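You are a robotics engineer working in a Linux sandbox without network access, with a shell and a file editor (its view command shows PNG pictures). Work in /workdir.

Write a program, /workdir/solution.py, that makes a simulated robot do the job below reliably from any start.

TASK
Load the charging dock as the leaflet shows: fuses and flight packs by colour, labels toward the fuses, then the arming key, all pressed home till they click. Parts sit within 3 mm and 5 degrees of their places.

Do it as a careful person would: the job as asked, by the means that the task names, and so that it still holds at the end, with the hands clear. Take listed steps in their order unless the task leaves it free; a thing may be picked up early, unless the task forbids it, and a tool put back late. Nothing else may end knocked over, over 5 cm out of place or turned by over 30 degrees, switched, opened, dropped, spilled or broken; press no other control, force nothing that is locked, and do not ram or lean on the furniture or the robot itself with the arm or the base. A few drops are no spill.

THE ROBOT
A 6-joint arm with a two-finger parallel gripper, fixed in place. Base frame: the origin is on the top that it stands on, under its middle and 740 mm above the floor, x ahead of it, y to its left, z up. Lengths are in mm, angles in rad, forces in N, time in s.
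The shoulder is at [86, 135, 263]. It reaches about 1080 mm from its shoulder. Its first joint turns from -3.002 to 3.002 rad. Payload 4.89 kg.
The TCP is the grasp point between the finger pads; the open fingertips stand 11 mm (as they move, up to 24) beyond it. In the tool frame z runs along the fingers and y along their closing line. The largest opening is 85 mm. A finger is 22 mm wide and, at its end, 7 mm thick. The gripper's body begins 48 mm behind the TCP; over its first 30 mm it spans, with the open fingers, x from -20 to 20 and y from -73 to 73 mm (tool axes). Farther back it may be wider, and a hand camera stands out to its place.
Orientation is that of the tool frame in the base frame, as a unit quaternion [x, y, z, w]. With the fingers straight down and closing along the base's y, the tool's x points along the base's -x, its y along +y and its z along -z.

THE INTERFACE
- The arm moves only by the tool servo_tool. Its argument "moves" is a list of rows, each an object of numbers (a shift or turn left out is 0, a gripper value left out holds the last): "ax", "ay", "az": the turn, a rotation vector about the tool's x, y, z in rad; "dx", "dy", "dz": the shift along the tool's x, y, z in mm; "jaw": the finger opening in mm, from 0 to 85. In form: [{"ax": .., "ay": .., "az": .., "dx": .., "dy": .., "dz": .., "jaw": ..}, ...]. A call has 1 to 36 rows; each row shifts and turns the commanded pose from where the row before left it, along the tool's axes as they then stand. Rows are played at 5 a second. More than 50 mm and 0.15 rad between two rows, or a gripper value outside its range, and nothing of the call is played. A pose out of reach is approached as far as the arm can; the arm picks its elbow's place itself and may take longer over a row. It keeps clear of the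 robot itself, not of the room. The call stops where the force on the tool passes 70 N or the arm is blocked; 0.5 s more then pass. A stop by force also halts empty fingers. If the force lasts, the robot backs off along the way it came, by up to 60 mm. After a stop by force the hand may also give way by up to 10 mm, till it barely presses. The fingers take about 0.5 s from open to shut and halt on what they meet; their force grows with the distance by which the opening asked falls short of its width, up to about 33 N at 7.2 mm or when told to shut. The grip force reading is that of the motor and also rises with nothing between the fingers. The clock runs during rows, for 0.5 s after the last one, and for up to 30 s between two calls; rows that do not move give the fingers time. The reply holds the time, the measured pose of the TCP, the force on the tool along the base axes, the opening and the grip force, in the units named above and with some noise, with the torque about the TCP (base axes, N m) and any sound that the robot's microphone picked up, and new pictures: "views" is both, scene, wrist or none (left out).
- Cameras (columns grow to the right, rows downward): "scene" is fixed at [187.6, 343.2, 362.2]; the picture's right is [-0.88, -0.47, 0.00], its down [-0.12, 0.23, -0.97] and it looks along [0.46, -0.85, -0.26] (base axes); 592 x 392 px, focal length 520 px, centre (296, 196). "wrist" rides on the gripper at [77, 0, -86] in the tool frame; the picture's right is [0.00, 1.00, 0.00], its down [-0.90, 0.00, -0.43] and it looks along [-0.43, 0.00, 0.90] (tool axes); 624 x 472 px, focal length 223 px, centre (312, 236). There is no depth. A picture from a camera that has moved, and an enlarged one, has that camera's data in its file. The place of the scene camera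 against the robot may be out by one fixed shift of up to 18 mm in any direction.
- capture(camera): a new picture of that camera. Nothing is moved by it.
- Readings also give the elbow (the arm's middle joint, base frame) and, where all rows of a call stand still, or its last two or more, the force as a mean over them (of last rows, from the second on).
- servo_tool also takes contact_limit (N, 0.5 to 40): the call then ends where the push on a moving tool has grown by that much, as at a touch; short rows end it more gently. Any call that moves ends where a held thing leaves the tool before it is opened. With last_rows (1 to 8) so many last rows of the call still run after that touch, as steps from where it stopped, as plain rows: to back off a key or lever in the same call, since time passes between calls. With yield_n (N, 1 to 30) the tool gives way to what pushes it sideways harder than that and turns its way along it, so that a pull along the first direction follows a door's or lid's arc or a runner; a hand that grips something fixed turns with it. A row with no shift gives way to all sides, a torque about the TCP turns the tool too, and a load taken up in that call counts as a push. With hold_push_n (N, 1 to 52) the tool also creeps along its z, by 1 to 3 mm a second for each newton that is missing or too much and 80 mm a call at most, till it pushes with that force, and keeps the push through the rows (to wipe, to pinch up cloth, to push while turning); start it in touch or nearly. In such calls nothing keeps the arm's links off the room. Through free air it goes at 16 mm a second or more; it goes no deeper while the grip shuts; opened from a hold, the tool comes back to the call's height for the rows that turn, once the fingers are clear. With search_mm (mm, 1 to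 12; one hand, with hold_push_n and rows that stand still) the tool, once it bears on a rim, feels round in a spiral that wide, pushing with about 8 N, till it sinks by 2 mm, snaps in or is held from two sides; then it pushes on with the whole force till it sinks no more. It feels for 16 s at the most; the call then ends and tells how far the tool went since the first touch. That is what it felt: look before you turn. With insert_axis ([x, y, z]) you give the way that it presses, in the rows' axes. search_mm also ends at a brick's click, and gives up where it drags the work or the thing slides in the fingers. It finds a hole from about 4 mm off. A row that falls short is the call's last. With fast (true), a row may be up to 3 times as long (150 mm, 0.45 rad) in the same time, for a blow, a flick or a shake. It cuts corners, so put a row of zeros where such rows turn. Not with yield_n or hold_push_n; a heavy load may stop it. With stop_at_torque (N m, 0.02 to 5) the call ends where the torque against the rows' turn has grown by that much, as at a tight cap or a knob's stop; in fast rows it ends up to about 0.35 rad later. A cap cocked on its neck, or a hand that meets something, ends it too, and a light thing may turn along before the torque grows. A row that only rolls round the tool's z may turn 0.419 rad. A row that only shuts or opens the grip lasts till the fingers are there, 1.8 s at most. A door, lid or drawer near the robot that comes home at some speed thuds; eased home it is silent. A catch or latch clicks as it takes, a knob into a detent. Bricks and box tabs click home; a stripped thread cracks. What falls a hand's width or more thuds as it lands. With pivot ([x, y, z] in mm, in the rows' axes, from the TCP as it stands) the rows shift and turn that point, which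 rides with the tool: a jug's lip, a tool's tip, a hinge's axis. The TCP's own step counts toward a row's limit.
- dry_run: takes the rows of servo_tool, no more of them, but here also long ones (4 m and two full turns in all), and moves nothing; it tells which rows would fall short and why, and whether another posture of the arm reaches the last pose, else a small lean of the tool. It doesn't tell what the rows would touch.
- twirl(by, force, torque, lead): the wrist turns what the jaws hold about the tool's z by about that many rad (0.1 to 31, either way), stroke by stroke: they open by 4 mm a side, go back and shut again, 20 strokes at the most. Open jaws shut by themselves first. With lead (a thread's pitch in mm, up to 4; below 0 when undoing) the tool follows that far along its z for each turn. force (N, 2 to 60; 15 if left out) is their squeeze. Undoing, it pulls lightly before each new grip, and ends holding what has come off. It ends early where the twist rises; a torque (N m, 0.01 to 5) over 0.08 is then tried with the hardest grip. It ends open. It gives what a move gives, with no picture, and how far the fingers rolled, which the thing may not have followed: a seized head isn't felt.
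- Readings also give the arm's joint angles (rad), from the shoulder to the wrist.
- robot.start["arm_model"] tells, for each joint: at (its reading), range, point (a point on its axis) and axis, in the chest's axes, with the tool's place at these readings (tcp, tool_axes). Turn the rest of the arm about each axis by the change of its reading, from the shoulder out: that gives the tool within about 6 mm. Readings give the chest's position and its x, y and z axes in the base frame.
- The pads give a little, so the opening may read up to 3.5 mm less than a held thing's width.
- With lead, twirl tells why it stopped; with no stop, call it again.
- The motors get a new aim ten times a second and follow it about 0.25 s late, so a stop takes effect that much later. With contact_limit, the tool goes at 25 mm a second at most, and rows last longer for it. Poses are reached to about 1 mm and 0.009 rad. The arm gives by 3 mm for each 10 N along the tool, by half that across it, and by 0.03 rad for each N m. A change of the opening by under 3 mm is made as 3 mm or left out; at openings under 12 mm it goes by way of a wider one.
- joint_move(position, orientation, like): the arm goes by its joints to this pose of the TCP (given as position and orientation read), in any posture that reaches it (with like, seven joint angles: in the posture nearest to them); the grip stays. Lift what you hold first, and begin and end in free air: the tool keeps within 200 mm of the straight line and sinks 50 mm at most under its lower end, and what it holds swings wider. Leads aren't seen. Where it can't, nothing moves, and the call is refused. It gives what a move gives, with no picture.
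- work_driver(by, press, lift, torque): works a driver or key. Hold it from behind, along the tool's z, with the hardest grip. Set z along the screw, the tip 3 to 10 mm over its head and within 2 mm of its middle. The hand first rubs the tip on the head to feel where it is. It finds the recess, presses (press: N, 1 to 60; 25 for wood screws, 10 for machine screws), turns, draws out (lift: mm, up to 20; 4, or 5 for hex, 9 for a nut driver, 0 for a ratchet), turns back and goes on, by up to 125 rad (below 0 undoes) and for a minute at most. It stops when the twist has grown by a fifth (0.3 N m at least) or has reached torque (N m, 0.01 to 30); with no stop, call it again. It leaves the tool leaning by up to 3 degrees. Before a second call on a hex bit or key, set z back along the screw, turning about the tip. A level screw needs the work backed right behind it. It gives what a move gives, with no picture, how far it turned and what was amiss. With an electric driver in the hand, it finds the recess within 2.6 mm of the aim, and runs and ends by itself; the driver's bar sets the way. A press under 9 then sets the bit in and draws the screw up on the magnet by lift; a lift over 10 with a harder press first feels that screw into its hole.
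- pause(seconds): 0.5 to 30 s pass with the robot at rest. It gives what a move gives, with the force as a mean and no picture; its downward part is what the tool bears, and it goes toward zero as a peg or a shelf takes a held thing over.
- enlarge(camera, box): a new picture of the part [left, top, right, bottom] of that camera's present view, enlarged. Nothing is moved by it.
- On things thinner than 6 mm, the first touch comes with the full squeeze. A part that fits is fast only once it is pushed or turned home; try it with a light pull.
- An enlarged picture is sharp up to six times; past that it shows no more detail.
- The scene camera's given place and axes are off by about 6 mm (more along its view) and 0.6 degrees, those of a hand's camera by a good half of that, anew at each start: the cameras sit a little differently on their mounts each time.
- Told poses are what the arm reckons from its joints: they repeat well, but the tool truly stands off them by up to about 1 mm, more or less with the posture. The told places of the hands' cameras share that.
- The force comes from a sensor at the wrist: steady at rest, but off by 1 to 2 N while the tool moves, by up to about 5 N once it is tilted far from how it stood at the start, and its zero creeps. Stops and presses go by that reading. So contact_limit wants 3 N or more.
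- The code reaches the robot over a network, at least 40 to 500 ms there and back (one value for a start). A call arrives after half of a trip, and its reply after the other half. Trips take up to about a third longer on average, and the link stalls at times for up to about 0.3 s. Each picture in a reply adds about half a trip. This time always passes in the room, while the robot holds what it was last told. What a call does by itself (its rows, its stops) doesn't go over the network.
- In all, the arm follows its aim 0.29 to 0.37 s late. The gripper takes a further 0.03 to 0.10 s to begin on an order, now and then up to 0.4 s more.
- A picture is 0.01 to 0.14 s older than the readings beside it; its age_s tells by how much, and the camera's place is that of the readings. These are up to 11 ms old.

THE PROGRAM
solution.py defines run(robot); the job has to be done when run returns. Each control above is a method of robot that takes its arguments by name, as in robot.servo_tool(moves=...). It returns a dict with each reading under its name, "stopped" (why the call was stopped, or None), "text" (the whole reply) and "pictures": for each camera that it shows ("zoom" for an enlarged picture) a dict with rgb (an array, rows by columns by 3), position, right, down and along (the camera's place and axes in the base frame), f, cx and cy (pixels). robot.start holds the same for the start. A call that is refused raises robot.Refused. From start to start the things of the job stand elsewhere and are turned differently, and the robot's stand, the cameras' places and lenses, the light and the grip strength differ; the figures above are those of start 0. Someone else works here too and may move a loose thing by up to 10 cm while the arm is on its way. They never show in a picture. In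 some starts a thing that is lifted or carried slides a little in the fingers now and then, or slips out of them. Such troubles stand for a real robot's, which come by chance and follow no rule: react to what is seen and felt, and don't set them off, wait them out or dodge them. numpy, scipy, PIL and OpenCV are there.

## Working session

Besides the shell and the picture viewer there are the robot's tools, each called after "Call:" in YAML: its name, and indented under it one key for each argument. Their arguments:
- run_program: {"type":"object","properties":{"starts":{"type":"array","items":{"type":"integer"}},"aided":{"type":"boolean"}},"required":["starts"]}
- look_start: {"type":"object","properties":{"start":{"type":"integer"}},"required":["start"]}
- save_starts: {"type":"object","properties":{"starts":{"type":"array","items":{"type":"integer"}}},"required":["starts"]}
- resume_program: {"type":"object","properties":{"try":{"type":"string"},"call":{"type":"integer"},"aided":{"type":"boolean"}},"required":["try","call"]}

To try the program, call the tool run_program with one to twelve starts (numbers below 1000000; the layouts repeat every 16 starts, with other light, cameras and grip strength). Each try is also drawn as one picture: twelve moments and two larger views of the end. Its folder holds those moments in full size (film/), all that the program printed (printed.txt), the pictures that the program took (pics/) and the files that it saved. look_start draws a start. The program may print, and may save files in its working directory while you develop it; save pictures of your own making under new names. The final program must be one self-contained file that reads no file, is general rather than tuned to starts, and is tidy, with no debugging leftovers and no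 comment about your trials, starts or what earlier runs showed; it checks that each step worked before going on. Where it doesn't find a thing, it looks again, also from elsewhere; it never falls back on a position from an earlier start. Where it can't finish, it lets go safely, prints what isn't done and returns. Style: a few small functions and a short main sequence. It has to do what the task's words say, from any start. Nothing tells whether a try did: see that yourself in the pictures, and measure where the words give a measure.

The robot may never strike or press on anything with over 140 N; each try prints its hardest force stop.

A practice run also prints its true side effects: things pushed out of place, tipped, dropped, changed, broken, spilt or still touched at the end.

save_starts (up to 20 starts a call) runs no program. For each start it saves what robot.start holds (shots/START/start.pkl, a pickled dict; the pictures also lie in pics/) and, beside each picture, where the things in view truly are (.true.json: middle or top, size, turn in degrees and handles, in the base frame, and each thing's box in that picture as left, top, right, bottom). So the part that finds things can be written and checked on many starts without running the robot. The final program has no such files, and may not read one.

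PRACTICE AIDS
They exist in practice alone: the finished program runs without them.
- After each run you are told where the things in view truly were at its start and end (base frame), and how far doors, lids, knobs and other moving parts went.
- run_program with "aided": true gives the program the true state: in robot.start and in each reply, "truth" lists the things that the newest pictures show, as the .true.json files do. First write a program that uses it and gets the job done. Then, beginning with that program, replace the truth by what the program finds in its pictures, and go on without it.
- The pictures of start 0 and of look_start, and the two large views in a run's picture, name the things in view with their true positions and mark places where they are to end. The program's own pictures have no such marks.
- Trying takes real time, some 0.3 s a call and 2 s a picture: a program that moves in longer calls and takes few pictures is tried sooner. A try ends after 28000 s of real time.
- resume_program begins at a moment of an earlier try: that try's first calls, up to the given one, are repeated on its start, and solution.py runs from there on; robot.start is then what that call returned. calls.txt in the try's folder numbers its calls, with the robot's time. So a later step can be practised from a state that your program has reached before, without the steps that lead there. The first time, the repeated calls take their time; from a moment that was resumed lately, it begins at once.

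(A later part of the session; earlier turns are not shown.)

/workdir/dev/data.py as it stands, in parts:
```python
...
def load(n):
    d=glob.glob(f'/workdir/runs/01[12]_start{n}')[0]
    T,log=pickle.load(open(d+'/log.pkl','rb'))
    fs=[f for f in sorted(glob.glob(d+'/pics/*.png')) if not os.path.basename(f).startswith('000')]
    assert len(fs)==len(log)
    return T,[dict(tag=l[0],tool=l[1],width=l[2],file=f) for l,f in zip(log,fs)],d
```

```bash
cd /workdir; grep -h heard runs/015_*/log.txt | sed 's/call.*//' | sort | uniq -c; head -75 runs/015_start45/log.txt | cut -c1-170
```

```text
     24       heard snap servo_tool 
board score 0.82
calibrated [ 693.7 -123.    35.5] [ 0.1  2.6 -3.   0.2  0.5  0.3] [1.1 0.5 0.7 2.1 1.8]
board score 0.81
survey 10 0 13 45.4
   part green key [525.2 -66.3  13.6] moved [ 0.1 -0.3 -0.4] 0.21 [0. 0. 1.] yaw 55.16
   part red pack [687.6   0.3  25.7] moved [-4.1  0.4  3.7] 0.26 [0. 0. 1.] yaw -32.32
   part yellow pack [854.2  29.1  25.5] moved [ 7.2 -6.5  3.5] 0.25 [0. 0. 1.] yaw -41.59
   part yellow pack [928.7  90.7  25.9] moved [10.6  6.4  3.9] 0.23 [0. 0. 1.] yaw 11.44
   part blue pack [847.6  90.2  25.5] moved [5.7 6.  3.5] 0.17 [0. 0. 1.] yaw 42.49
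   part yellow fuse [737.3   8.2   2.2] moved [-0.9  0.2 -2.8] 0.18 [ 0. -1. -0.] yaw 132.09
   part blue fuse [551.2  -4.7   2.3] moved [-0.  -0.   0.3] 0.13 [0. 1. 0.] yaw 157.34
   part red fuse [560.3  92.7  10.3] moved [-0.3 -1.1  2.3] 0.09 [0. 1. 0.] yaw 165.93
   part yellow fuse [540.5 119.6  21.4] moved [ 0.4  0.  -4.6] 0.16 [0. 0. 1.] yaw -0.3
   part blue pack [765.5  88.9  25.7] moved [5.1 1.6 3.7] 0.18 [0. 0. 1.] yaw 21.02
   part red pack [786.5 146.6  25.8] moved [-0.3  1.2  3.8] 0.22 [0. 0. 1.] yaw 177.56
   part red fuse [712.7 156.2   2.2] moved [ 0.  -0.3  0.2] 0.16 [ 0. -1. -0.] yaw -122.67
   part blue fuse [584.8 177.4   2.3] moved [ 0.9 -0.8  0.3] 0.11 [ 0. -1.  0.] yaw 32.22
call 110 the blue fuse of channel 1 <- fuse [551.2  -4.7   1.8] home 6.02 18.9 [55. 35.]
   line up 48 0.13 [0.  0.1 0. ] 0.12
   down [-0.1  0.  -0.2] False [-1.4 -0.5  3.8]
   off centre -0.52
   in hand 1.43 0.11 [ 13.6   0.2 -17.9] -23.94 truth [ 0.8  0.6 -1. ] -0.0 0.43
   took 18.8 29.2 189.4
   dock 104 83 0.07 [-0.1  0.8  0. ] 0.04 view [-104.8 -165.9  106.9]
   by hover [-0.2  0.9  0. ]
   in hand 1.28 0.16 [ 12.6  -0.  -16.8] -17.56 truth [ 0.8 -0.3 -1. ] -0.18 0.67
   probe 0 0 [ 0.2 -0.3 10.2] -> [ 0.5 -0.4  6.7] [-0.2  0.4  1.1] True
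      bear 5 [ 0.5 -0.5  6.7] [0.3 0.8 2.9]
      bear 8 [-0.2 -0.6  6. ] [ 1.2 -1.   3.8]
      bear 9 [-0.1 -0.7  5.7] [-0.2 -2.2  6.1]
   probe 0 1 [0.4 0.9 9.8] -> [0.2 0.9 6.6] [-1.2  0.6  1.4] True
      bear 5 [0.2 0.9 6.6] [ 0.2 -0.2  3. ]
      bear 8 [-0.2  0.7  5.9] [0.3 0.1 4.7]
      bear 9 [-0.3  0.8  5.6] [ 1.2 -0.1  6.5]
   probe 0 -1 [-0.4 -1.3  9.6] -> [-0.7 -1.1  7.1] [0.4 0.1 1.1] True
      bear 5 [ 0.  -1.1  6.9] [0.6 0.1 3.2]
      bear 8 [-0.1 -1.2  6.9] [ 1.  -0.   5.1]
      bear 9 [-0.1 -1.2  6.8] [ 2.  -0.1  7.5]
   probe 1 0 [1.2 0.2 9.8] -> [1.2 0.3 6. ] [0.4 0.8 1.4] True
      bear 5 [1.2 0.3 5.9] [1.  0.6 2.8]
      bear 8 [1.2 0.3 5.9] [1.8 0.4 4.4]
      bear 9 [1.4 0.2 5.4] [ 1.3 -2.3  7.3]
   probe -1 0 [-0.9  0.1 10.8] -> [-1.1  0.2  7. ] [-0.6  0.8  0.8] True
      bear 5 [-1.1  0.1  6.8] [-0.7  0.6  2.5]
      bear 8 [-2.   0.4  6.3] [-0.  -1.4  3.9]
      bear 9 [-2.2  0.4  5.9] [ 1.3 -1.5  6.4]
      press 0 [-2.2  0.4  5.9] [ 1.3 -1.5  6.4]
      press 10.4 [-2.1  0.3  5.9] [ 0.  -2.5  6.6]
      press 10.6 [-2.1  0.3  5.8] [ 0.4 -2.5  8.7]
      press 12.7 [-2.1  0.3  5.8] [ 1.1 -2.7 10.3]
      press 14.3 [-1.6  0.1  5.2] [ 1.2 -0.7 11.6]
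      press 15.6 [-1.4 -0.   5. ] [ 1.8 -1.  13.8]
      press 17.8 [-1.4 -0.   5. ] [ 1.9 -0.5 14.2]
      press 18.2 [-1.3 -0.   4.8] [ 2.5 -1.5 15.9]
      press 19.9 [-0.4  0.2  3.8] [ 1.5 -1.4 15.8]
      press 19.8 [-0.4  0.1  2.9] [ 1.6 -1.  15.6]
      press 19.6 [-0.4  0.1  2.9] [ 1.5 -1.2 15.7]
      heard snap servo_tool call 198
      press 19.7 [-0.3  0.4 -0.3] [-2.3 -0.9 12. ]
      press 16.0 [-0.4  0.3 -0.4] [ 0.8 -0.5 14.5]
      press 18.5 [-0.4  0.2 -0.5] [ 1.7 -1.1 16.7]
      press 20.7 [-0.3  0.2 -0.5] [-1.  -1.3 17.9]
      press 21.9 [-0.7  0.6 -0.9] [ 0.8 -2.8 19.6]
      press 23.6 [-0.8  0.6 -1. ] [ 3.  -1.2 20.6]
   seated False [-0.7  0.6 -0.9] short -3.92 288.1
      press 0 [-0.   0.2 -0.1] [ 0.6 -0.4 -0.2]
      press 4 [ 0.   0.3 -0.2] [ 1.2 -0.4  1.8]
      press 5.8 [-0.3  0.2 -0.2] [1.5 0.1 5.8]
      press 9.8 [-0.   0.1 -0.3] [-0.6  0.4  7.3]
      press 11.3 [-0.1  0.5 -0.3] [ 0.9 -0.2  9.4]
      press 13.4 [ 0.   0.4 -0.4] [ 0.9  0.  11.4]
      press 15.4 [ 0.   0.4 -0.4] [ 1.2  0.2 13.4]
      press 17.4 [ 0.   0.4 -0.4] [ 2.  -0.1 15.4]
      press 19.4 [-0.1  0.4 -0.5] [ 3.1 -0.2 17.6]
      press 21.6 [-0.1  0.6 -0.8] [ 1.7 -1.4 18.8]
```

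```bash
cd /workdir && for s in 34 45 36; do echo "== $s"; grep -v "^      press\|^      bear\|   part \|board score\|line up\|off centre\|took\|   dock " runs/015_start$s/log.txt | awk '!/travel gap/ || c++%3==0' | cut -c1-150 | sed 's/  */ /g; s/\[ /[/g'; done | tail -n +1 | head -230
```

```text
== 34
calibrated [681.8 -217.6 36.2] [-1.1 -0.3 -4.8 -0. -0.1 -0.3] [0.8 0.8 1.8 0.7 1.5]
survey 10 0 14 56.7
 no part yellow fuse [341.6 -100.1 2.2] pack [340.8 -89.5 31.5] 1.12
call 117 the blue fuse of channel 1 <- fuse [591.8 -105.8 2.1] [607.5 -116.4 2.7] 8.0 18.9 [0. 0.]
 down [0.5 0.1 -0.9] True [-0.4 0.9 0.6]
 in hand 0.37 0.07 [0.6 0.1 0.2] 2.44 truth [0.4 0.2 -0.8] 0.0 -0.66
 in hand 0.38 0.11 [3.1 -0.1 -5.1] 0.62 truth [0.9 -0.2 -1. ] -0.07 0.21
 set [0.4 -0.1 -0.6] True
call 142 the blue fuse of channel 1 <- fuse [607.3 -116.3 2.2] home 6.01 18.9 [55. 35.]
 down [0. 0.1 -0.3] True [-1.1 1.2 0. ]
 in hand 1.7 0.19 [15.4 -0.1 -19.6] -19.03 truth [0.4 0.4 -1.1] 0.0 -0.8
 by hover [-0.3 1.5 -0.3]
 in hand 1.3 0.38 [12.9 0.3 -16.6] -19.86 truth [1.1 -0.6 -0.4] 0.72 0.77
 probe 0 0 [0.1 0.2 9.8] -> [0.2 0.6 6.2] [0. 0.1 1.7] True
 probe 0 1 [0. 1.3 10.1] -> [-0.1 0.8 7.2] [0.5 -0.7 0.8] True
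 heard snap servo_tool call 183
 seated False [0.2 0.8 -1.2] short -1.56 350.5
call 219 the red fuse of channel 2 <- fuse [544.3 -96.4 2.1] home 6.51 18.9 [55. 35.]
 down [0.3 0.2 -0.6] True [0.1 2. 2.8]
 in hand 1.59 0.14 [14. -0. -18.7] -18.39 truth [0.4 0.5 -0.9] 0.0 -0.17
 by hover [-0.2 1.4 -0.2]
 in hand 1.46 0.24 [13.8 0.1 -17.7] -16.45 truth [0.5 -0.6 -0.8] -0.28 -0.18
 probe 0 0 [0.1 -0.2 10.1] -> [0.2 0. 5.8] [-0.4 0.4 1. ] True
 probe 0 1 [0.1 1.3 9.8] -> [-0.1 0.9 7.1] [0.8 -0.4 0.4] True
 heard snap servo_tool call 264
 seated False [0.3 0.7 -1.3] short -2.1 490.6
call 297 the yellow fuse of channel 3 <- fuse [694.6 -105.1 2.2] [607.5 -116.4 2.7] 9.15 18.9 [0. 0.]
 down [0. 0.3 -0.4] False [-0.6 0.8 0.7]
 in hand 0.92 0.9 [-1.3 -0.1 2.5] 3.41 truth [-0.8 0.3 -0.8] -0.0 -0.6
 in hand 0.19 0.11 [-2.1 0.1 3. ] -2.43 truth [-0.4 0.1 -0. ] 0.27 -0.84
 STOP stopped in row 11: the held thing left the tool; the commanded pose is now the measured one call 314
 set [0.3 0.1 -2.8] False
 no part yellow fuse [607.5 -116.4 2.7] fuse [607.5 -116.4 2.7] inf
TROUBLE the yellow fuse is not where it was put
survey 10 9 2 631.3
call 361 the yellow fuse of channel 3 <- fuse [548.7 -81.3 2.3] [575.5 -116.4 2.7] 8.75 18.9 [0. 0.]
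 down [0.1 -0. -1.6] False [-0.5 0.7 1. ]
 in hand 0.14 0.09 [-0.4 -0.2 0.7] 1.33 truth [0.4 -0.1 -0.7] -0.0 0.2
 in hand 0.22 0.07 [0.2 0.1 0.3] -0.91 truth [1.1 -0.1 -0.7] -0.05 -0.16
 set [0.3 -0.2 -0.5] True
call 387 the yellow fuse of channel 3 <- fuse [575.3 -116.1 2.3] home 5.91 18.9 [60. 30.]
 travel gap 9.0 None [609.6 -100.1 99.6] [610.2 -98.5 98.1] 447.7 -1.66
TROUBLE the arm did not get to its place (None)
survey 10 10 2 766.8
 no part green key [458.1 -60.5 5.2] key [458.1 -60.5 5.2] inf
call 427 the yellow fuse of channel 3 <- fuse [575.3 -116.1 2.3] home 5.91 18.9 [60. 30.]
 travel gap 8.82 None [614.1 -99. 99.9] [610.2 -98.5 98.1] 447.7 -1.66
TROUBLE the arm did not get to its place (None)
survey 10 10 2 841.6
call 466 the yellow fuse of channel 3 <- fuse [575.3 -116.1 2.3] home 5.91 18.9 [60. 30.]
 travel gap 71.13 None [607.7 -100.1 99.5] [540.2 -98.7 98.1] 377.7 -1.67
TROUBLE the arm did not get to its place (None)
survey 10 10 1 917.7
call 501 the yellow fuse of channel 3 <- fuse [575.3 -116.1 2.3] home 5.91 18.9 [60. 30.]
 travel gap 59.18 None [595. -98.7 98.7] [540.2 -98.7 98.1] 377.7 -1.67
TROUBLE the arm did not get to its place (None)
 travel gap 59.0 None [595.4 -98.8 99.7] [595.1 -98.7 158.7] 430.7 -1.64
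== 45
calibrated [693.7 -123. 35.5] [0.1 2.6 -3. 0.2 0.5 0.3] [1.1 0.5 0.7 2.1 1.8]
survey 10 0 13 45.4
call 110 the blue fuse of channel 1 <- fuse [551.2 -4.7 1.8] home 6.02 18.9 [55. 35.]
 down [-0.1 0. -0.2] False [-1.4 -0.5 3.8]
 in hand 1.43 0.11 [13.6 0.2 -17.9] -23.94 truth [0.8 0.6 -1. ] -0.0 0.43
 by hover [-0.2 0.9 0. ]
 in hand 1.28 0.16 [12.6 -0. -16.8] -17.56 truth [0.8 -0.3 -1. ] -0.18 0.67
 probe 0 0 [0.2 -0.3 10.2] -> [0.5 -0.4 6.7] [-0.2 0.4 1.1] True
 probe 0 1 [0.4 0.9 9.8] -> [0.2 0.9 6.6] [-1.2 0.6 1.4] True
 probe 0 -1 [-0.4 -1.3 9.6] -> [-0.7 -1.1 7.1] [0.4 0.1 1.1] True
 probe 1 0 [1.2 0.2 9.8] -> [1.2 0.3 6. ] [0.4 0.8 1.4] True
 probe -1 0 [-0.9 0.1 10.8] -> [-1.1 0.2 7. ] [-0.6 0.8 0.8] True
 heard snap servo_tool call 198
 seated False [-0.7 0.6 -0.9] short -3.92 288.1
call 231 the red fuse of channel 2 <- fuse [712.7 156.2 1.7] [616.9 -9.2 2. ] 7.48 18.9 [0. 0.]
 down [0. -0.2 -0.3] False [-0.3 0.6 2.1]
 in hand 0.98 0.36 [4.1 0.1 -7.7] -10.69 truth [0.2 0.4 -1.2] -0.0 -0.73
 in hand 0.14 0.12 [1.5 -0. -2.4] 3.91 truth [-0.9 0.2 -0.3] 0.37 -0.08
 set [-0.1 -0.9 0.1] True
call 257 the red fuse of channel 2 <- fuse [616.7 -9.6 1.9] home 5.41 18.9 [55. 35.]
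 down [0.1 0.7 0.1] True [-1.5 -0.1 1.8]
 in hand 1.75 0.25 [17.1 0.5 -22.1] -6.32 truth [0.9 0.2 -0.7] -0.0 0.8
 by hover [-0. 0.9 0. ]
 in hand 1.57 0.2 [16.3 -0.3 -20.1] -18.93 truth [1.3 -0.4 0. ] -0.33 -0.22
 probe 0 0 [-0.3 0.1 10. ] -> [-0.5 0.3 6.9] [0. 1.2 0.3] True
 probe 0 1 [0. 1.6 10.6] -> [-0.3 1.1 6.7] [-0.4 1. 1.1] True
 probe 0 -1 [0.2 -1.5 10.4] -> [0.1 -1.7 7.4] [-0.2 0.3 1.4] True
 probe 1 0 [1.5 0.3 9.9] -> [1.4 0.4 6.4] [0.3 0.9 1.4] True
 probe -1 0 [-0.9 0.1 10.2] -> [-1.3 -0.2 6.8] [0.4 1.1 1.3] True
 probe 0 2 [-0.2 2.3 9.5] -> [0.3 2.4 7.5] [-0.4 0. 0.9] True
 probe 0 -2 [-0.3 -2.8 9.9] -> [-0.4 -3. 7.4] [-0.2 -0.7 0.8] True
 probe 1 1 [1.1 1.3 10.8] -> [1.1 1.4 6.8] [-0. 0.7 0.7] True
 probe -1 -1 [-1.3 -1.2 10.1] -> [-1.1 -0.7 6.9] [-0. 0.9 0.9] True
 heard snap servo_tool call 360
 seated False [-0.4 -0.1 -0.1] short -2.3 516.3
call 394 the yellow fuse of channel 3 <- fuse [540.5 119.6 20.9] home 1.32 5.0 [0. 0.]
 down [-0.3 -0.7 -0.3] False [0.3 0.5 0.9]
 in hand 1.01 0.28 [-18.2 -0. 35.8] 4.31 truth [0.5 0.9 -1.4] 1.0 0.11
 by hover [-0.1 0.2 -0.2]
 in hand 1.02 0.24 [0.4 0.2 10.3] 5.26 truth [0.4 1. -1.3] 0.66 0.04
 probe 0 0 [0.3 -0.2 10.4] -> [0.3 0.4 7. ] [0.1 0.9 0.7] True
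 heard snap servo_tool call 434
 seated False [0.5 0.4 -1.1] short -9.84 614.9
call 466 the red fuse of channel 4 <- fuse [560.3 92.7 9.8] home 6.93 18.9 [45. 45.]
 down [0.7 -0.3 -0.2] True [-1.1 -0.2 1.8]
 in hand 0.52 0.38 [1.2 0.6 -1.6] 1.19 truth [0.3 0.4 -1.4] -0.0 -0.44
 by hover [-0.1 0.3 0.2]
 in hand 1.01 0.41 [4.3 0.1 -4.2] 4.95 truth [0.9 -0.5 -0.4] -0.2 0.84
 probe 0 0 [-0.2 -0.1 10.3] -> [-0.6 -0. 6.5] [-0.8 -0.1 1.1] True
 probe 0 1 [0.1 1.6 10.1] -> [0.3 1.2 6.8] [-0.4 0.5 1.1] True
 heard snap servo_tool call 510
 seated False [-0.5 0.8 -2.3] short -2.31 727.3
call 545 the blue fuse of channel 5 <- fuse [584.8 177.4 1.8] [568.9 -25.2 2. ] 7.46 18.9 [0. 0.]
 down [0.1 -0.2 -0.3] True [0.2 0.5 0.7]
 in hand 0.64 0.17 [3.9 -0.1 -6.8] -8.64 truth [0.9 -0.5 -1.3] 0.0 -0.61
 in hand 0.4 0.15 [3.8 -0.1 -5.8] 3.98 truth [0.2 -0.2 -0.6] -0.41 0.05
 set [0.1 -0.5 -0.1] True
call 572 the blue fuse of channel 5 <- fuse [568.8 -25.2 1.6] home 5.82 18.9 [60. 30.]
 travel gap 15.12 None [600.2 -2.8 99.2] [598.2 0.7 97.4] 415.2 -1.81
TROUBLE the arm did not get to its place (None)
survey 10 9 0 852.0
call 599 the blue fuse of channel 5 <- fuse [568.8 -25.2 1.6] home 5.82 18.9 [60. 30.]
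 travel gap 15.57 None [593.6 -0.6 100.1] [598.2 0.7 97.4] 415.2 -1.81
TROUBLE the arm did not get to its place (None)
survey 10 9 0 898.5
call 626 the blue fuse of channel 5 <- fuse [568.8 -25.2 1.6] home 5.82 18.9 [60. 30.]
 travel gap 13.3 None [594.1 -0.2 99.6] [598.2 0.7 97.4] 415.2 -1.81
TROUBLE the arm did not get to its place (None)
survey 10 9 0 944.2
call 653 the blue fuse of channel 5 <- fuse [568.8 -25.2 1.6] home 5.82 18.9 [60. 30.]
 travel gap 14.57 None [594.2 -0.1 99.9] [598.2 0.7 97.4] 415.2 -1.81
TROUBLE the arm did not get to its place (None)
survey 10 9 0 989.9
call 680 the blue fuse of channel 5 <- fuse [568.8 -25.2 1.6] home 5.82 18.9 [60. 30.]
 travel gap 16.1 None [593. 0.1 99.5] [598.2 0.7 97.4] 415.2 -1.81
TROUBLE the arm did not get to its place (None)
 travel gap 33.21 None [593.7 0.4 126.2] [592.9 0. 159.4] 404.3 -1.76
== 36
calibrated [821. -142.2 35.4] [2.7 -1.2 7. 0.1 0.1 -0. ] [1.2 1.9 1.4 0.7 0.8]
survey 10 0 13 48.6
call 110 the blue fuse of channel 1 <- fuse [645.1 70.2 20.9] home 1.34 5.0 [0. 0.]
 down [0.5 0.1 -0.1] False [-0.2 0.4 0.4]
 in hand 1.08 0.96 [-2.9 0.4 5.6] 3.02 truth [0.1 -0.2 -1.5] -0.11 0.34
 by hover [0.2 -0.3 0. ]
 in hand 1.18 0.51 [-10.6 0.1 19.3] 2.83 truth [-0.1 0.2 -1.5] -0.1 -0.33
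 probe 0 0 [0.9 -0. 10.1] -> [0.7 0.2 6. ] [-0.3 -0.2 0.8] True
 probe 0 1 [-0. 1. 10.2] -> [-0.1 1.6 5.4] [-0.7 -1.6 0.5] True
 probe 0 -1 [-0. -1.1 9.6] -> [-0.3 -0.8 7.2] [0.2 -0.8 0.7] True
 heard snap servo_tool call 167
 seated False [0.3 0. -1. ] short -10.12 278.4
call 201 the red fuse of channel 2 <- fuse [618.2 -43.7 1.8] [678.5 -60.8 1.9] 8.09 18.9 [0. 0.]
 down [0.5 0.1 -1.8] False [-0.1 1.9 0.7]
 in hand 0.31 0.27 [1.3 0.1 -1.7] 0.72 truth [-0. -0.3 -1.1] -0.0 -0.0
 in hand 0.19 0.17 [0.2 0. 0.1] 0.74 truth [-0.3 0.2 -0.2] -0.09 0.08
 set [-0.7 0.2 0.3] True
call 228 the red fuse of channel 2 <- fuse [678.1 -60.4 1.9] home 5.79 18.9 [55. 35.]
 down [0.2 -0.4 -0.2] True [-1.1 1.8 -0.2]
 in hand 0.61 0.24 [6.7 0.1 -8.6] -20.07 truth [0.8 0. -0.8] -0.0 -0.33
 by hover [0. 1.2 0. ]
 in hand 1.53 0.13 [13.9 0. -16.8] -20.5 truth [0.5 0.2 -0.8] 0.78 0.35
 probe 0 0 [-0.1 -0.2 9.9] -> [-0.3 0.2 6.6] [-0.3 0.7 0.9] True
 probe 0 1 [-0.1 1.6 10.5] -> [0.4 0.3 8.1] [-0.2 0.7 0.1] True
 probe 0 -1 [-0.1 -1.4 10.3] -> [-0.3 -1.5 6.9] [0.1 0.1 0.9] True
 heard snap servo_tool call 281
 seated False [0.4 -0.3 -0.6] short -1.71 474.9
call 317 the yellow fuse of channel 3 <- fuse [684.7 -2.1 9.9] [678.5 -60.8 1.9] 8.04 18.9 [5. 5.]
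 down [0.5 0.2 -0.5] True [0.6 0.9 1.1]
 in hand 0.4 0.35 [0.7 0.2 -1. ] 1.68 truth [-0.1 0.2 -1.1] -0.0 0.52
 in hand 0.38 0.2 [0.6 0.1 0. ] 4.71 truth [0.1 0.2 -0.3] -0.25 -0.22
 set [0.1 -0.8 0.2] True
call 348 the yellow fuse of channel 3 <- fuse [678.6 -61.7 2.1] home 5.16 18.9 [60. 30.]
 down [-0.2 -0.8 -0.2] True [-1.3 1.9 -0.5]
 in hand 0.49 0.28 [2.7 -0.2 -3.9] -15.04 truth [0.6 0.6 -0.6] 0.0 0.33
 by hover [0.3 -0.3 -0.1]
 in hand 0.39 0.1 [-0. 0.4 1.1] -0.54 truth [-0.3 -0.2 0.2] -0.19 -0.27
 probe 0 0 [0.2 -0.1 10.6] -> [0.1 0.1 6.6] [-0. -0.1 1. ] True
 probe 0 1 [-0.1 1.1 10.5] -> [-0.1 0.9 6.9] [-0.1 0. 1.2] True
 heard snap servo_tool call 387
 seated False [0.1 0.6 -0.1] short -0.7 654.4
call 424 the red fuse of channel 4 <- fuse [693.1 39.9 9.9] [710.5 -60.8 1.9] 9.08 18.9 [0. 0.]
 down [0.2 -0.3 -0.4] False [0.3 0. 2.9]
 in hand 0.4 0.15 [2.4 0.3 -3.9] 1.81 truth [0.3 0.2 -1.2] 0.0 -0.13
 in hand 0.56 0.13 [3.3 0.2 -5.2] -5.96 truth [0.9 -0.2 -0.7] -0.07 -0.2
 set [0.2 -0.2 -0. ] True
call 450 the red fuse of channel 4 <- fuse [710.9 -60.8 1.9] home 5.4 18.9 [60. 30.]
 travel gap 16.33 None [742.8 -39.9 98.2] [740. -34.5 97.2] 544.2 -1.99
TROUBLE the arm did not get to its place (None)
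survey 10 9 2 797.1
 no part green key [514.7 -26.8 19.4] key [514.7 -26.8 19.4] inf
call 489 the red fuse of channel 4 <- fuse [710.9 -60.8 1.9] home 5.4 18.9 [60. 30.]
 travel gap 24.82 None [744.8 -34.7 100.9] [740. -34.5 97.2] 544.2 -1.99
TROUBLE the arm did not get to its place (None)
survey 10 9 4 868.0
 no part green key [510.8 -34.5 7.4] key [510.8 -34.5 7.4] inf
 no part green key [505.5 -15.7 4.4] key [505.5 -15.7 4.4] inf
call 534 the red fuse of channel 4 <- fuse [710.9 -60.8 1.9] home 5.4 18.9 [60. 30.]
 travel gap 23.58 None [744.4 -35.7 100.7] [740. -34.5 97.2] 544.2 -1.99
TROUBLE the arm did not get to its place (None)
survey 10 9 2 949.4
 no part green key [504.2 -99.8 1.4] key [504.2 -99.8 1.4] inf
call 573 the red fuse of channel 4 <- fuse [710.9 -60.8 1.9] home 5.4 18.9 [60. 30.]
 travel gap 20.3 None [743.7 -34.2 100.7] [740. -34.5 97.2] 544.2 -1.99
TROUBLE the arm did not get to its place (None)
survey 10 9 2 1022.0
 no part green key [501.7 -64.5 1.4] key [501.7 -64.5 1.4] inf
call 612 the red fuse of channel 4 <- fuse [710.9 -60.8 1.9] home 5.33 18.9 [55. 35.]
 down [0.2 -0.3 -0.2] False [-2.5 0.9 1.9]
 in hand 1.75 0.17 [15. -0.4 -18.9] -6.46 truth [0.5 -0.3 -0.8] -0.0 -0.12
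 by hover [0.4 1. 0.1]
 in hand 1.7 0.37 [15.1 0.5 -17.8] -20.19 truth [0.5 0.8 -0.3] -0.26 0.69
 probe 0 0 [0.1 -0.1 9.4] -> [-0.3 0.3 7.5] [0.2 -0.1 0.2] True
 heard snap servo_tool call 649
 seated False [1. 0.1 -0.9] short -1.04 1122.3
call 681 the blue fuse of channel 5 <- fuse [633.6 30.9 9.7] home 6.83 18.9 [45. 45.]
 down [-0.3 0.6 -0.3] True [0.4 -1.7 0.3]
 in hand 1.17 0.17 [12.1 -0.1 -14.4] -38.24 truth [0.5 -0.2 -1.1] 0.0 0.05
 by hover [0.4 0.9 0.3]
 in hand 0.99 0.36 [6. -0.2 -6.5] 3.21 truth [0.6 0.3 -1. ] -0.08 0.1
 probe 0 0 [0.3 0.2 10.1] -> [0.2 0.7 6.2] [-0.5 0.2 0.9] True
 probe 0 1 [0.1 1.2 10.4] -> [0.3 1.1 7.6] [-0.3 -0.1 0.4] True
 probe 0 -1 [0.2 -1.6 10.1] -> [-0. -1.2 6.7] [0.2 -0.1 1.1] True
 heard snap servo_tool call 735
 seated False [0.3 -0.4 -0.5] short -2.03 1262.3
call 772 the yellow fuse of channel 6 <- fuse [603.8 52.1 9.9] [678.5 -76.8 1.9] 8.77 18.9 [0. 0.]
 down [0.7 0.4 -0.8] True [0.6 0.4 1. ]
 in hand 0.25 0.07 [-0.3 0.4 0.3] 2.39 truth [0.5 0.3 -0.9] -0.0 -0.43
 in hand 0.22 0.08 [-0.2 0.4 0.6] 1.02 truth [-0.3 0. -0.2] -0.11 0.21
 set [0.4 -0.5 0.3] True
call 798 the yellow fuse of channel 6 <- fuse [679.1 -77.2 1.9] home 5.39 18.9 [60. 30.]
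 down [0.8 0.5 1.2] False [-2.4 1.5 0.2]
 in hand 1.07 0.18 [11.9 -0. -16.3] -15.8 truth [0.8 -0.5 -0.7] 0.0 0.49
```

```bash
cd /workdir && tail -22 runs/015_start36/log.txt | grep -v "bear" | cut -c1-150 | sed 's/  */ /g; s/\[ /[/g'; echo == 35; grep -v "^      press\|^      bear\|   part \|board score\|line up\|off centre\|took\|   dock " runs/015_start35/log.txt | cut -c1-150 | sed 's/  */ /g; s/\[ /[/g' | sed 's/in hand .* truth/ih/' | awk '/probe/{p++; if(p>2) {n++; last=$0; next}} !/probe/{if(n) print "  ..." n " more; last" last; n=0; p=0} {print}'
```

```text
 probe 0 -2 [0.4 -2.4 10.2] -> [0.1 -1.8 7.5] [-0.3 -0.3 1.4] True
 probe 1 1 [1.4 1.4 10.2] -> [1.2 1.4 7.4] [-0.2 0.4 1.1] True
 probe -1 -1 [-1.6 -1.1 9.7] -> [-1.5 -0.4 7. ] [-0. 0.9 0.3] True
 probe 1 -1 [1.2 -1.6 10.3] -> [1.3 -1.8 7.3] [-0.2 -0.2 0.3] True
 probe -1 1 [-1.4 1.2 10. ] -> [-1.4 1.3 7. ] [0.4 -0. 0. ] True
TROUBLE the fuse did not go into its opening
== 35
calibrated [1017. -187.6 -24.5] [1.6 -4.5 3.7 0.1 -0.3 -0.2] [0.7 0.5 0.6 0.5 0.4]
survey 10 0 15 60.4
call 111 the blue fuse of channel 1 <- fuse [853.3 -289. -50. ] home 6.92 18.9 [45. 45.]
 down [1.2 -0.5 -0.2] False [0.4 4.1 2.5]
 ih [1.4 -0.1 -0.2] -0.0 -0.22
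 ih [1.6 -0. 0.1] -0.17 1.01
 probe 0 0 [0.3 0.1 9.4] -> [0. 0.1 7.2] [-0. 0.7 0.8] True
 probe 0 1 [0. 0.9 10. ] -> [0.2 0.5 8.2] [0. -0.2 -0.1] True
  ...9 more; last probe -1 1 [-1.6 1.6 10.5] -> [-1.5 1.5 7.1] [0.3 0.7 1. ] True
TROUBLE the fuse did not go into its opening
 ih [0.2 -0. -0.2] -6.02 -0.21
 set [0.3 -0.7 -0.3] True
survey 10 13 0 472.2
call 277 the blue fuse of channel 1 <- fuse [721.5 -398. -58.4] [910.3 -217.1 -58. ] 8.14 18.9 [10. 10.]
 down [0.1 -1.1 -0.5] False [-0.3 1.4 2.2]
 ih [-0.2 0.3 -1.4] -0.0 -0.19
 ih [1.2 0.4 -0.9] -0.19 0.08
 set [0.5 -0. -0.4] True
call 303 the blue fuse of channel 1 <- fuse [910.4 -217.3 -58. ] home 5.81 18.9 [55. 35.]
 down [0.2 -0.5 -0.1] False [0.6 5.6 1.2]
 ih [0.4 -0.1 -1.1] 0.0 0.24
 by hover [-0.2 1. 0.4]
 ih [1.2 -0.1 -0.6] 0.67 0.14
 probe 0 0 [0.3 0.1 9.9] -> [0.3 -0.4 5.8] [-0. 0.3 0.4] True
 probe 0 1 [-0.4 1.5 9.1] -> [-0.4 1.1 6.2] [-0.4 -0.7 0.6] True
  ...1 more; last probe 0 -1 [-0.1 -1.6 9.9] -> [0.2 -1.3 6.9] [-0.2 0.9 1.2] True
 heard snap servo_tool call 360
 seated False [-0.1 -0.2 -0.6] short -3.61 631.7
call 400 the red fuse of channel 2 <- fuse [841.5 -341.2 -50.4] [910.3 -217.1 -58. ] 8.16 18.9 [10. 10.]
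 down [-0.1 0.2 -0.3] True [-0.8 0.4 0.8]
 ih [0.3 -0.2 -1.2] -0.0 0.02
 ih [0.1 -0.4 -1.3] 0.0 -0.2
 set [0.5 -0.2 -0.2] True
call 426 the red fuse of channel 2 <- fuse [910.9 -217.5 -58.3] home 5.81 18.9 [55. 35.]
 down [0.4 0.1 -0.1] True [0.6 5.1 -0.1]
 ih [0.7 -0.4 -1.1] 0.0 -0.12
 by hover [-0.5 1.6 0.1]
 ih [0.7 0.4 -0.7] -0.24 0.07
 probe 0 0 [0.2 -0.3 10.1] -> [0.2 0.7 6.5] [-0.2 1. 0.5] True
 heard snap servo_tool call 461
 seated False [0.2 0.4 -1. ] short -1.08 806.1
call 499 the yellow fuse of channel 3 <- fuse [792.8 -347.8 -39.6] home 2.25 18.9 [10. 10.]
 down [-0.1 -0.3 -0.3] False [-0.4 0.3 -0.9]
 ih [-0.1 -0.8 -1.1] 3.79 -0.78
 by hover [0.1 0.1 0.1]
 ih [0.3 -0.2 -1.3] 2.72 -1.27
 probe 0 0 [0.3 0.2 10.1] -> [0.3 0.5 5.4] [-0.2 0.2 0.8] True
 probe 0 1 [0.2 1.4 9.7] -> [0.1 0.6 6.9] [0.1 0.1 0.4] True
 heard snap servo_tool call 547
 seated False [0. 0.6 -1.2] short 0.32 936.9
call 583 the red fuse of channel 4 <- fuse [743.3 -271. -58.4] [910.3 -217.1 -58. ] 10.44 19.3 [10. 10.]
 down [-0.2 -0.5 -0.6] True [-1. -0.5 -0.1]
 ih [-0.2 -0.4 -1. ] -1.9 -0.5
 ih [0. 0.2 -0.6] -1.84 0.11
 set [-0.2 -0.3 -0. ] True
call 610 the red fuse of channel 4 <- fuse [910.5 -217.2 -58. ] home 5.82 18.9 [55. 35.]
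 down [-0.4 0.1 -0.4] False [0.3 6.5 1.5]
 ih [0.6 0.4 -0.8] 0.0 -0.7
 by hover [-0.1 1.3 0.4]
 ih [0.2 -0.5 -0.5] -0.14 0.14
 probe 0 0 [0.1 -0.2 9.2] -> [0.5 0.1 7. ] [-0.1 2. 0.8] True
 heard snap servo_tool call 644
 seated False [0.1 -0.2 -1. ] short -1.99 1118.9
 STOP stopped in row 4: the force on the tool passed its limit at 70 N (the readings are from after the stop); the commanded pose is now the meas
call 685 the blue fuse of channel 5 <- fuse [927. -73. -58.1] [910.3 -217.1 -58. ] 8.27 18.9 [10. 10.]
 down [-0.1 0.5 -0.8] True [-0.5 1.1 0.1]
 ih [0.3 0.4 -1. ] 0.0 -0.16
 ih [-0.4 0.4 -0.1] 0.06 -0.35
 set [0.4 -0.3 0. ] True
call 713 the blue fuse of channel 5 <- fuse [910.6 -217.3 -58.2] home 6.0 18.9 [55. 35.]
 down [-0.3 -0.6 -0.1] True [0.2 4.9 0.2]
 ih [0.8 -0.3 -0.9] -0.0 -0.4
 by hover [-0. 1. 0.1]
 ih [1.2 -0.1 -0.5] -0.39 0.61
 probe 0 0 [0.1 -0.1 9.4] -> [0.2 0.4 6.2] [-0.3 0.2 0.7] True
 probe 0 1 [0.3 1.1 10.1] -> [0.4 0.8 7.5] [0.2 -1.1 0.9] True
 heard snap servo_tool call 756
 seated False [0.4 0.3 -1. ] short -4.73 1310.6
call 798 the yellow fuse of channel 6 <- fuse [902.1 -139.4 -58.4] [910.3 -217.1 -58. ] 8.2 18.9 [10. 10.]
 down [0.1 -0.4 -0.6] False [-1.9 -0.4 2.1]
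 ih [0.7 0.7 -1.1] 0.0 0.07
 ih [1.2 -0.6 -0.9] 0.19 0.06
 set [0.5 -0.1 0.1] True
call 824 the yellow fuse of channel 6 <- fuse [911.1 -216.7 -58.2] home 6.01 18.9 [55. 35.]
 down [-0. 0.9 -0.1] True [-0.4 4.5 -0.4]
 ih [0.7 -0.1 -1. ] -0.0 0.25
 by hover [-0.2 -0.2 -0.1]
 ih [0.8 -0.2 -0.9] -0.07 -0.0
 probe 0 0 [-0.4 0. 10. ] -> [-0.5 0.3 6.4] [0. 1.2 1.2] True
 probe 0 1 [-0.5 1.4 10. ] -> [-0.5 1.2 7.9] [-0.1 -0.6 0.8] True
 heard snap servo_tool call 874
 seated False [-0.5 0.8 -0.7] short -1.12 1506.5
call 916 the blue pack of channel 1 <- pack [950.3 27.6 -35.2] home 4.42 19.0 [20. 20.]
 down [-0.1 0. 0.2] False [0.1 1.7 -0.7]
 ih [0.2 -0.5 -0.1] -0.13 -0.4
 by hover [-0.1 0.7 0.3]
 ih [-0.6 -0.1 -0.2] -0.1 0.33
 probe 0 0 [0.2 0.1 25.4] -> [0.1 0.3 19.4] [0.3 -0.6 0.2] True
 heard snap servo_tool call 957
 seated False [0. -0.5 8. ] short -9.85 1642.8
call 1000 the red pack of channel 2 <- pack [834.5 -100.2 -35.2] home 5.51 15.0 [25. 25.]
 down [0.4 -0. -0.6] False [-0.4 3. -0.8]
 ih [-0.1 0.2 0.1] 0.0 0.26
 by hover [-0.1 0.8 0.2]
 ih [0.2 0. 0.1] -0.19 0.05
 probe 0 0 [0. -0. 25.5] -> [0.2 0.1 19.4] [-0.2 0.7 1.1] True
 heard snap servo_tool call 1040
 seated False [0.1 -0.4 8.4] short -1.72 1782.2
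call 1083 the yellow pack of channel 3 <- pack [908.6 -18.5 -35. ] [910.3 -89.1 -35.5] 12.88 30.0 [0. 0.]
 down [-0.3 -0.3 -0.1] False [-0.6 0.2 -1. ]
 ih [-0.1 -0.5 -0. ] -0.0 0.19
 ih [0.1 -0.3 -0.6] -0.14 0.51
 set [-0.1 -0.2 0.2] True
call 1108 the yellow pack of channel 3 <- pack [910.9 -89.5 -34.7] home 10.11 23.0 [20. 20.]
 down [-0.1 0.5 -0.5] False [-0.4 0.1 -0.9]
 ih [0.8 -0.1 0.1] -0.18 0.32
 by hover [-0.1 0.8 -0.1]
 ih [0.6 0.2 0.8] 0.72 0.13
 probe 0 0 [-0.3 0.1 24.3] -> [-0.4 0.7 19. ] [0.2 0.2 1.3] True
 heard snap servo_tool call 1147
 seated False [-0.2 -0.1 8.7] short 10.95 1962.0
call 1181 the red pack of channel 4 <- pack [837.6 -171.4 -34.8] home 11.07 15.0 [20. 20.]
 down [0.3 -0. -0.2] False [-0.9 0.3 -0.6]
 ih [-0.2 0.9 0. ] -0.25 0.25
 by hover [0.3 0.9 -0. ]
 ih [0.4 -0.1 0. ] 0.94 0.84
 probe 0 0 [0.2 0.1 24.5] -> [0.6 0.4 20.4] [0. 1.1 -0.9] True
 heard snap servo_tool call 1216
 seated False [0.3 -0.1 8.3] short 8.32 2079.4
call 1250 the blue pack of channel 5 <- pack [732.9 -198.1 -35.1] home 5.68 19.0 [20. 20.]
 down [-0. -0.2 -0.2] False [-0.8 -1.2 -0.3]
 ih [0.1 0.3 0. ] -0.04 0.63
 by hover [0.4 0.5 -0.3]
 ih [0.1 0.2 -0.4] -0.04 -0.15
 probe 0 0 [-0.2 -0.5 25.5] -> [-0.3 -0.1 20.6] [-0.3 0.2 0.9] True
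 heard snap servo_tool call 1293
 seated False [0.3 -0.8 8.2] short -1.65 2216.8
call 1336 the yellow pack of channel 6 <- pack [728.4 -2.3 -34.6] home 11.78 23.0 [25. 25.]
 down [-0.4 0.1 0.4] False [-0.9 -1.6 -0.3]
 ih [0.3 0.2 0.7] -0.02 0.21
 by hover [0.2 0.7 -0.2]
 ih [-0.6 0.1 0.4] -0.08 -0.3
 probe 0 0 [0.2 -0.1 24.6] -> [0. 0.6 19.1] [0. 0. 1.] True
 heard snap servo_tool call 1375
 seated False [0.1 -0.4 8.9] short 7.86 2358.6
call 1420 the arming key <- key [967.2 -352.4 -46.9] [910.3 -153.1 -46.6] 8.71 20.8 [15. 15.]
 down [0.4 0.2 0.3] False [0. 1.4 -1.2]
 ih [0.1 -0.4 -0.8] 0.5 0.35
 ih [-0. -0.3 -0.8] -0.34 -0.03
 set [-0.2 0.3 -0.4] True
call 1445 the arming key <- key [910.1 -152.8 -46.8] home 6.21 10.0 [25. 25.]
 down [-0.1 0.1 0.1] False [-0.3 0.8 -1.1]
 ih [0.4 -0. -0.9] -0.03 -0.33
 by hover [0. 0.7 -0.3]
 ih [-0.3 0.9 -0.1] -0.15 0.07
 probe 0 0 [0.2 -0.2 18. ] -> [0.3 -0.5 9.7] [0.7 0.2 -0.1] False
 heard snap servo_tool call 1476
 seated False [0.5 -0.4 0.3] short -1.51 2544.8
```

```bash
cd /workdir; f=runs/015_start35/log.txt; c(){ cut -c1-140 | sed 's/  */ /g; s/\[ /[/g'; }; n=$(grep -n STOP $f | cut -d: -f1); sed -n "$((n-5)),$((n+4))p" $f | c; grep STOP $f | cut -c100-; echo ---pack; n=$(grep -n "^call 916" $f | cut -d: -f1); sed -n "$((n+9)),$((n+26))p" $f | c; echo ---pack partial; n=$(grep -n "^call 1108" $f | cut -d: -f1); sed -n "$((n+9)),$((n+24))p" $f | c; echo ---key;  n=$(grep -n "^call 1445" $f | cut -d: -f1); sed -n "$((n+9)),$((n+21))p" $f | c; echo ---miss; n=$(grep -n "^call 111 " $f | cut -d: -f1); sed -n "$((n+1)),$((n+26))p" $f | c
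```

```text
 press 36.8 [-0. -1. -1.3] [0.1 -2.1 34.9]
 press 38.9 [-0.2 -0.9 -1.4] [-0. -2.3 36.5]
 press 40.5 [-0.2 -0.9 -1.4] [0.5 -2.8 38. ]
 press 42.0 [-0.1 -0.8 -1.4] [-2.2 -3.1 39.8]
 press 43.8 [-0.1 -1.1 -1.5] [-0.3 -1.7 40.6]
 STOP stopped in row 4: the force on the tool passed its limit at 70 N (the readings are from after the stop); the commanded pose is no
call 685 the blue fuse of channel 5 <- fuse [927. -73. -58.1] [910.3 -217.1 -58. ] 8.27 18.9 [10. 10.]
 line up 48 0.14 [0.1 0. 0.1] 1.11
 down [-0.1 0.5 -0.8] True [-0.5 1.1 0.1]
 off centre -0.3
after the stop); the commanded pose is now the measured one call 685
---pack
 probe 0 0 [0.2 0.1 25.4] -> [0.1 0.3 19.4] [0.3 -0.6 0.2] True
 bear 5 [0.1 0.7 19.4] [0.2 -3.2 2.3]
 bear 8 [0.1 0.6 18.2] [0.1 -1.7 3.4]
 press 0 [0.1 0.6 18.2] [0.1 -1.7 3.4]
 press 7.4 [0.1 0.6 17.8] [0.1 -1.5 4. ]
 press 8.0 [0.2 0.4 17.2] [0.3 -2. 5.4]
 press 9.4 [0.2 0.5 17. ] [0.3 -2.4 5.8]
 press 9.8 [0. 0.4 14.8] [-0.1 -0.9 4. ]
 press 8.0 [0. 0.4 14.6] [-0.3 -1.6 5.8]
 press 9.8 [0. 0.4 14.3] [-0.3 -2.5 7.2]
 press 11.2 [0.1 0.3 14.3] [-0.1 -2.5 7.5]
 press 11.5 [0.1 0.3 13.9] [-0.3 -3.5 9.1]
 press 13.1 [0.1 0.2 13.5] [-0.3 -2.3 9.4]
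 press 13.4 [0.1 0.2 13.2] [-0.1 -2.3 10.9]
 press 14.9 [0.2 0.1 12.8] [-0.4 -3.1 12.1]
 press 16.1 [0.2 0.1 12.7] [0. -3.3 12.7]
 press 16.7 [0.2 0.1 12.4] [-0.2 -3.9 13.7]
 press 17.7 [0.1 -0.2 12.4] [-0.4 -1.6 14.9]
---pack partial
 probe 0 0 [-0.3 0.1 24.3] -> [-0.4 0.7 19. ] [0.2 0.2 1.3] True
 press 0 [0. 0.7 18. ] [0.1 0.4 0.8]
 press 4.8 [0. 0.7 18. ] [0.2 0.1 3.3]
 press 7.3 [0. 0.6 18. ] [0. -0.7 5. ]
 press 9.0 [0. 0.6 17.7] [0.2 -1.2 6. ]
 press 10.0 [-0.4 0.7 15.4] [-0.3 -0.8 4.7]
 press 8.7 [-0.4 0.7 15.3] [-0.5 -0.8 5.1]
 press 9.1 [-0.4 0.7 15.1] [-0.2 -1.2 6.5]
 press 10.5 [-0.2 0.7 14.7] [-0.2 -1.8 7.6]
 press 11.6 [-0.2 0.7 14.3] [-0.5 -2.6 9.2]
 press 13.2 [-0.3 0.6 14. ] [-0.4 -3.4 10.8]
 press 14.8 [-0.3 0.6 13.9] [-0.4 -3.5 11.3]
 press 15.3 [-0.3 0.4 13.6] [-0.6 -2. 11.5]
 press 15.5 [-0.2 0.2 13.4] [-0.7 -2.5 13. ]
 press 17.0 [-0.2 0.2 13.1] [-0.7 -2.9 14.6]
 press 18.6 [-0.4 0.2 13. ] [0.9 -3.1 14.9]
---key
 probe 0 0 [0.2 -0.2 18. ] -> [0.3 -0.5 9.7] [0.7 0.2 -0.1] False
 press 0 [0.2 -0.1 2.2] [1.2 0.7 2.6]
 press 6.6 [0.3 -0. 2.2] [1. -0.5 4.2]
 press 8.2 [0.3 0.2 2.2] [0.9 -0.7 5.4]
 press 9.4 [0.3 0.3 2.1] [0.8 -2. 7.3]
 press 11.3 [0.3 0.3 2.1] [0.5 -2.8 8.9]
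 press 12.9 [0.4 0.1 2. ] [0.4 -1.1 9.7]
 press 13.7 [0.6 0. 2. ] [0.4 -1.2 11.1]
 press 15.1 [0.6 0.2 2. ] [-0. -5. 13.3]
 press 17.3 [0.7 0. 1.9] [-0.4 -3.4 14.2]
 heard snap servo_tool call 1476
 press 18.2 [0.6 0. 1.2] [-1. -2.6 14.5]
 press 18.5 [0.6 -0.1 1.1] [0.1 2.6 15.1]
---miss
 line up 48 0.1 [-0.1 -0.3 -0.1] 1.4
 down [1.2 -0.5 -0.2] False [0.4 4.1 2.5]
 off centre -0.63
 in hand 1.18 0.26 [8.5 -0. -8.9] 1.41 truth [1.4 -0.1 -0.2] -0.0 -0.22
 took 18.6 33.0 233.6
 dock 76 65 0.06 [-0.1 2.6 -0.1] 0.16 view [-107.1 -168.2 74.2]
 dock 112 112 0.04 [0.1 -0.3 -0.1] 0.03 view [-1. -48.3 292. ]
 in hand 1.11 0.3 [3.1 0.5 -1.4] 1.31 truth [1.6 -0. 0.1] -0.17 1.01
 probe 0 0 [0.3 0.1 9.4] -> [0. 0.1 7.2] [-0. 0.7 0.8] True
 bear 5 [0.1 -0. 7.4] [-0.3 0.5 2.6]
 bear 8 [0.1 -0. 6.9] [-0.3 -0. 3.6]
 bear 9 [0.3 0. 6.3] [-0.2 -3.9 6.2]
 probe 0 1 [0. 0.9 10. ] -> [0.2 0.5 8.2] [0. -0.2 -0.1] True
 bear 5 [0.1 1.2 7.9] [0.4 -1.5 0.9]
 bear 8 [0. 1.4 7.5] [0.3 -3.6 3.1]
 bear 9 [0.1 1.2 7.1] [0. -0.8 3.1]
 probe 0 -1 [0.3 -1.7 10. ] -> [0.4 -1.7 7.5] [0.1 0.1 0.7] True
 bear 5 [0.4 -1.7 7.4] [0.1 -0.2 2.6]
 bear 8 [0.3 -1.1 7.6] [0.2 -1.7 4.3]
 bear 9 [0.3 -1.1 7.5] [0.1 -1.2 5.6]
 probe 1 0 [1.4 0.3 9.3] -> [1. 0.2 6.5] [0.7 -0.3 1.2] True
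 bear 5 [1.6 0.3 6.7] [-0.5 3.1 2. ]
 bear 8 [1.7 0.6 6.3] [-0. -3.6 6.1]
 bear 9 [1.7 0.5 6.3] [-0.2 -0.6 4.5]
 probe -1 0 [-1.1 0.3 9. ] -> [-1. 0.4 7. ] [-0.3 0.1 1.2] True
 bear 5 [-1. 0.4 7.1] [-0.2 -0.1 3. ]
```

```bash
cd /workdir && python3 - <<'E'
import pickle,numpy as np
s=pickle.load(open('shots/2/start.pkl','rb'))
m=s['arm_model']
print(m if len(str(m))<1800 else str(m)[:1800])
E
c(){ cut -c1-140 | sed 's/  */ /g; s/\[ /[/g'; }; f=runs/015_start36/log.txt; n=$(grep -n "^call 798" $f | cut -d: -f1); sed -n "$((n+1)),$((n+22))p" $f | c
```

```text
{'at': [-0.07976, 0.09599, 0.0, 1.98165, 2.07747, 1.57115, -0.07854], 'range': [[-2.96706, 2.96706], [-1.65806, 1.95477], [0.0, 0.0], [0.03491, 2.86234], [-1.15192, 4.76475], [-2.96706, 2.96706], [-3.05433, 3.05433]], 'point': [[60.0, 0.0, 0.0], [71.0, 137.6, 0.0], [71.0, 137.6, 0.0], [101.2, 3.7, 423.1], [442.8, -23.5, 232.8], [452.9, 103.1, 232.8], [552.6, 95.1, 132.8]], 'axis': [[0.0, 0.0, 1.0], [0.0796, 0.9968, 0.0], [0.0, 0.0, 0.0], [0.0796, 0.9968, 0.0], [-0.0796, -0.9968, 0.0], [-0.9968, 0.0796, 0.0002], [-0.0002, -0.0003, -1.0]], 'slides': [False, False, False, False, False, False, False], 'tcp': [552.5, 95.0, -9.3], 'tool_axes': [[-1.0, 0.0011, 0.0002], [0.0011, 1.0, -0.0003], [-0.0002, -0.0003, -1.0]]}
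 line up 48 0.07 [0.1 -0.2 0.1] 0.41
 down [0.8 0.5 1.2] False [-2.4 1.5 0.2]
 off centre 1.54
 in hand 1.07 0.18 [11.9 -0. -16.3] -15.8 truth [0.8 -0.5 -0.7] 0.0 0.49
 took 18.8 41.8 1381.8
 dock 73 57 0.09 [0.2 1. 0. ] 0.11 view [72.1 -158.2 108.7]
 by hover [0.2 0.9 0. ]
 in hand 1.17 0.37 [10.2 0.4 -10.7] -15.4 truth [1.5 0.5 -0. ] -0.36 0.38
 probe 0 0 [-0.4 -0.2 9.8] -> [0.2 0.6 6.9] [0.1 0.2 0.4] True
 bear 5 [0.2 0.5 7. ] [0.5 -0. 2.3]
 bear 8 [-0.1 0.5 6.2] [1. -0.3 4.7]
 bear 9 [0.1 0.6 6.1] [-0.3 -1.6 5.6]
 probe 0 1 [-0.3 0.8 9.9] -> [-0.2 0.6 8.4] [-0.1 -0.4 0.8] True
 bear 5 [0.4 0.9 7.7] [-0.6 -2. 1.5]
 bear 8 [0.2 0.9 6.9] [0.7 -1.3 3.6]
 bear 9 [-0.1 1. 6.4] [1.7 -2.9 4.5]
 probe 0 -1 [0.3 -1.4 9.5] -> [0.1 -0.9 6.6] [-0.9 0.3 0.3] True
 bear 5 [0.1 -1. 6.7] [-0.5 -0.2 2.2]
 bear 8 [-0.1 -0.9 5.9] [-0.2 -0.4 4.9]
 bear 9 [-0.2 -0.9 5.7] [0.4 -0.6 5.9]
 probe 1 0 [1.4 0.1 9.7] -> [1.2 0.3 7.1] [-0.2 -0.3 0.8] True
 bear 5 [1.2 0.2 7. ] [0.1 0.1 2.7]
```

```bash
cd /workdir && sed -n '678,690p' runs/015_start35/calls.txt; ls runs/015_start35/film; sed -n '392,402p' runs/015_start35/calls.txt; ls -la --time-style=full-iso runs/015_start*/printed.txt runs/015_start*/pics/000_scene.png | cut -c24-; ls runs/015_start35/pics/*.png | wc -l;  ls runs/015_start34/pics/*.png | wc -l; grep -B3 -A3 "travel gap" runs/015_start45/log.txt | head -12 | cut -c1-150
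```

```text
678 1160.7 s servo_tool
679 1162.2 s servo_tool
680 1163.6 s servo_tool
681 1165.1 s servo_tool
682 1166.6 s servo_tool
683 1168.1 s servo_tool
684 1170.6 s servo_tool
685 1172.0 s servo_tool
686 1174.7 s servo_tool
687 1178.2 s servo_tool
688 1178.5 s enlarge
689 1180.4 s servo_tool
690 1180.6 s enlarge
00_0s.png
01_48s.png
02_138s.png
03_230s.png
04_360s.png
05_684s.png
06_843s.png
07_1153s.png
08_1420s.png
09_1746s.png
10_2395s.png
11_2603s.png
392 674.6 s servo_tool
393 676.1 s servo_tool
394 677.6 s servo_tool
395 679.1 s servo_tool
396 680.5 s servo_tool
397 682.0 s servo_tool
398 683.5 s servo_tool
399 686.0 s servo_tool
400 687.9 s servo_tool
401 692.1 s servo_tool
402 695.8 s servo_tool
t 301328 1970-01-01 00:00:00.000000000 +0000 runs/015_start34/pics/000_scene.png
t    875 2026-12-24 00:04:52.234673392 +0000 runs/015_start34/printed.txt
t 385539 1970-01-01 00:00:00.000000000 +0000 runs/015_start35/pics/000_scene.png
t    563 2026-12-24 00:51:25.195457641 +0000 runs/015_start35/printed.txt
t 333315 1970-01-01 00:00:00.000000000 +0000 runs/015_start36/pics/000_scene.png
t    881 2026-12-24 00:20:03.934711846 +0000 runs/015_start36/printed.txt
t 390826 1970-01-01 00:00:00.000000000 +0000 runs/015_start45/pics/000_scene.png
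t    881 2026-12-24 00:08:23.843262406 +0000 runs/015_start45/printed.txt
192
158
   set [ 0.1 -0.5 -0.1] True
   part blue fuse [568.8 -25.2   2.1] moved [-0.1 -0.1 -0.4] 0.16 [0. 1. 0.] yaw -165.16
call 572 the blue fuse of channel 5 <- fuse [568.8 -25.2   1.6] home 5.82 18.9 [60. 30.]
   travel gap 15.12 None [600.2  -2.8  99.2] [598.2   0.7  97.4] 415.2 -1.81
   travel gap 15.69 None [600.2  -3.   99.2] [598.2   0.7  97.4] 415.2 -1.81
   travel gap 15.69 None [600.2  -3.   99.2] [598.2   0.7  97.4] 415.2 -1.81
TROUBLE the arm did not get to its place (None)
   dock 112 112 0.06 [ 0.1 -0.1  0.1] 0.18 view [ -0.6 -54.9 298.9]
board score 0.84
survey 10 9 0 852.0
call 599 the blue fuse of channel 5 <- fuse [568.8 -25.2   1.6] home 5.82 18.9 [60. 30.]
   travel gap 15.57 None [593.6  -0.6 100.1] [598.2   0.7  97.4] 415.2 -1.81
```

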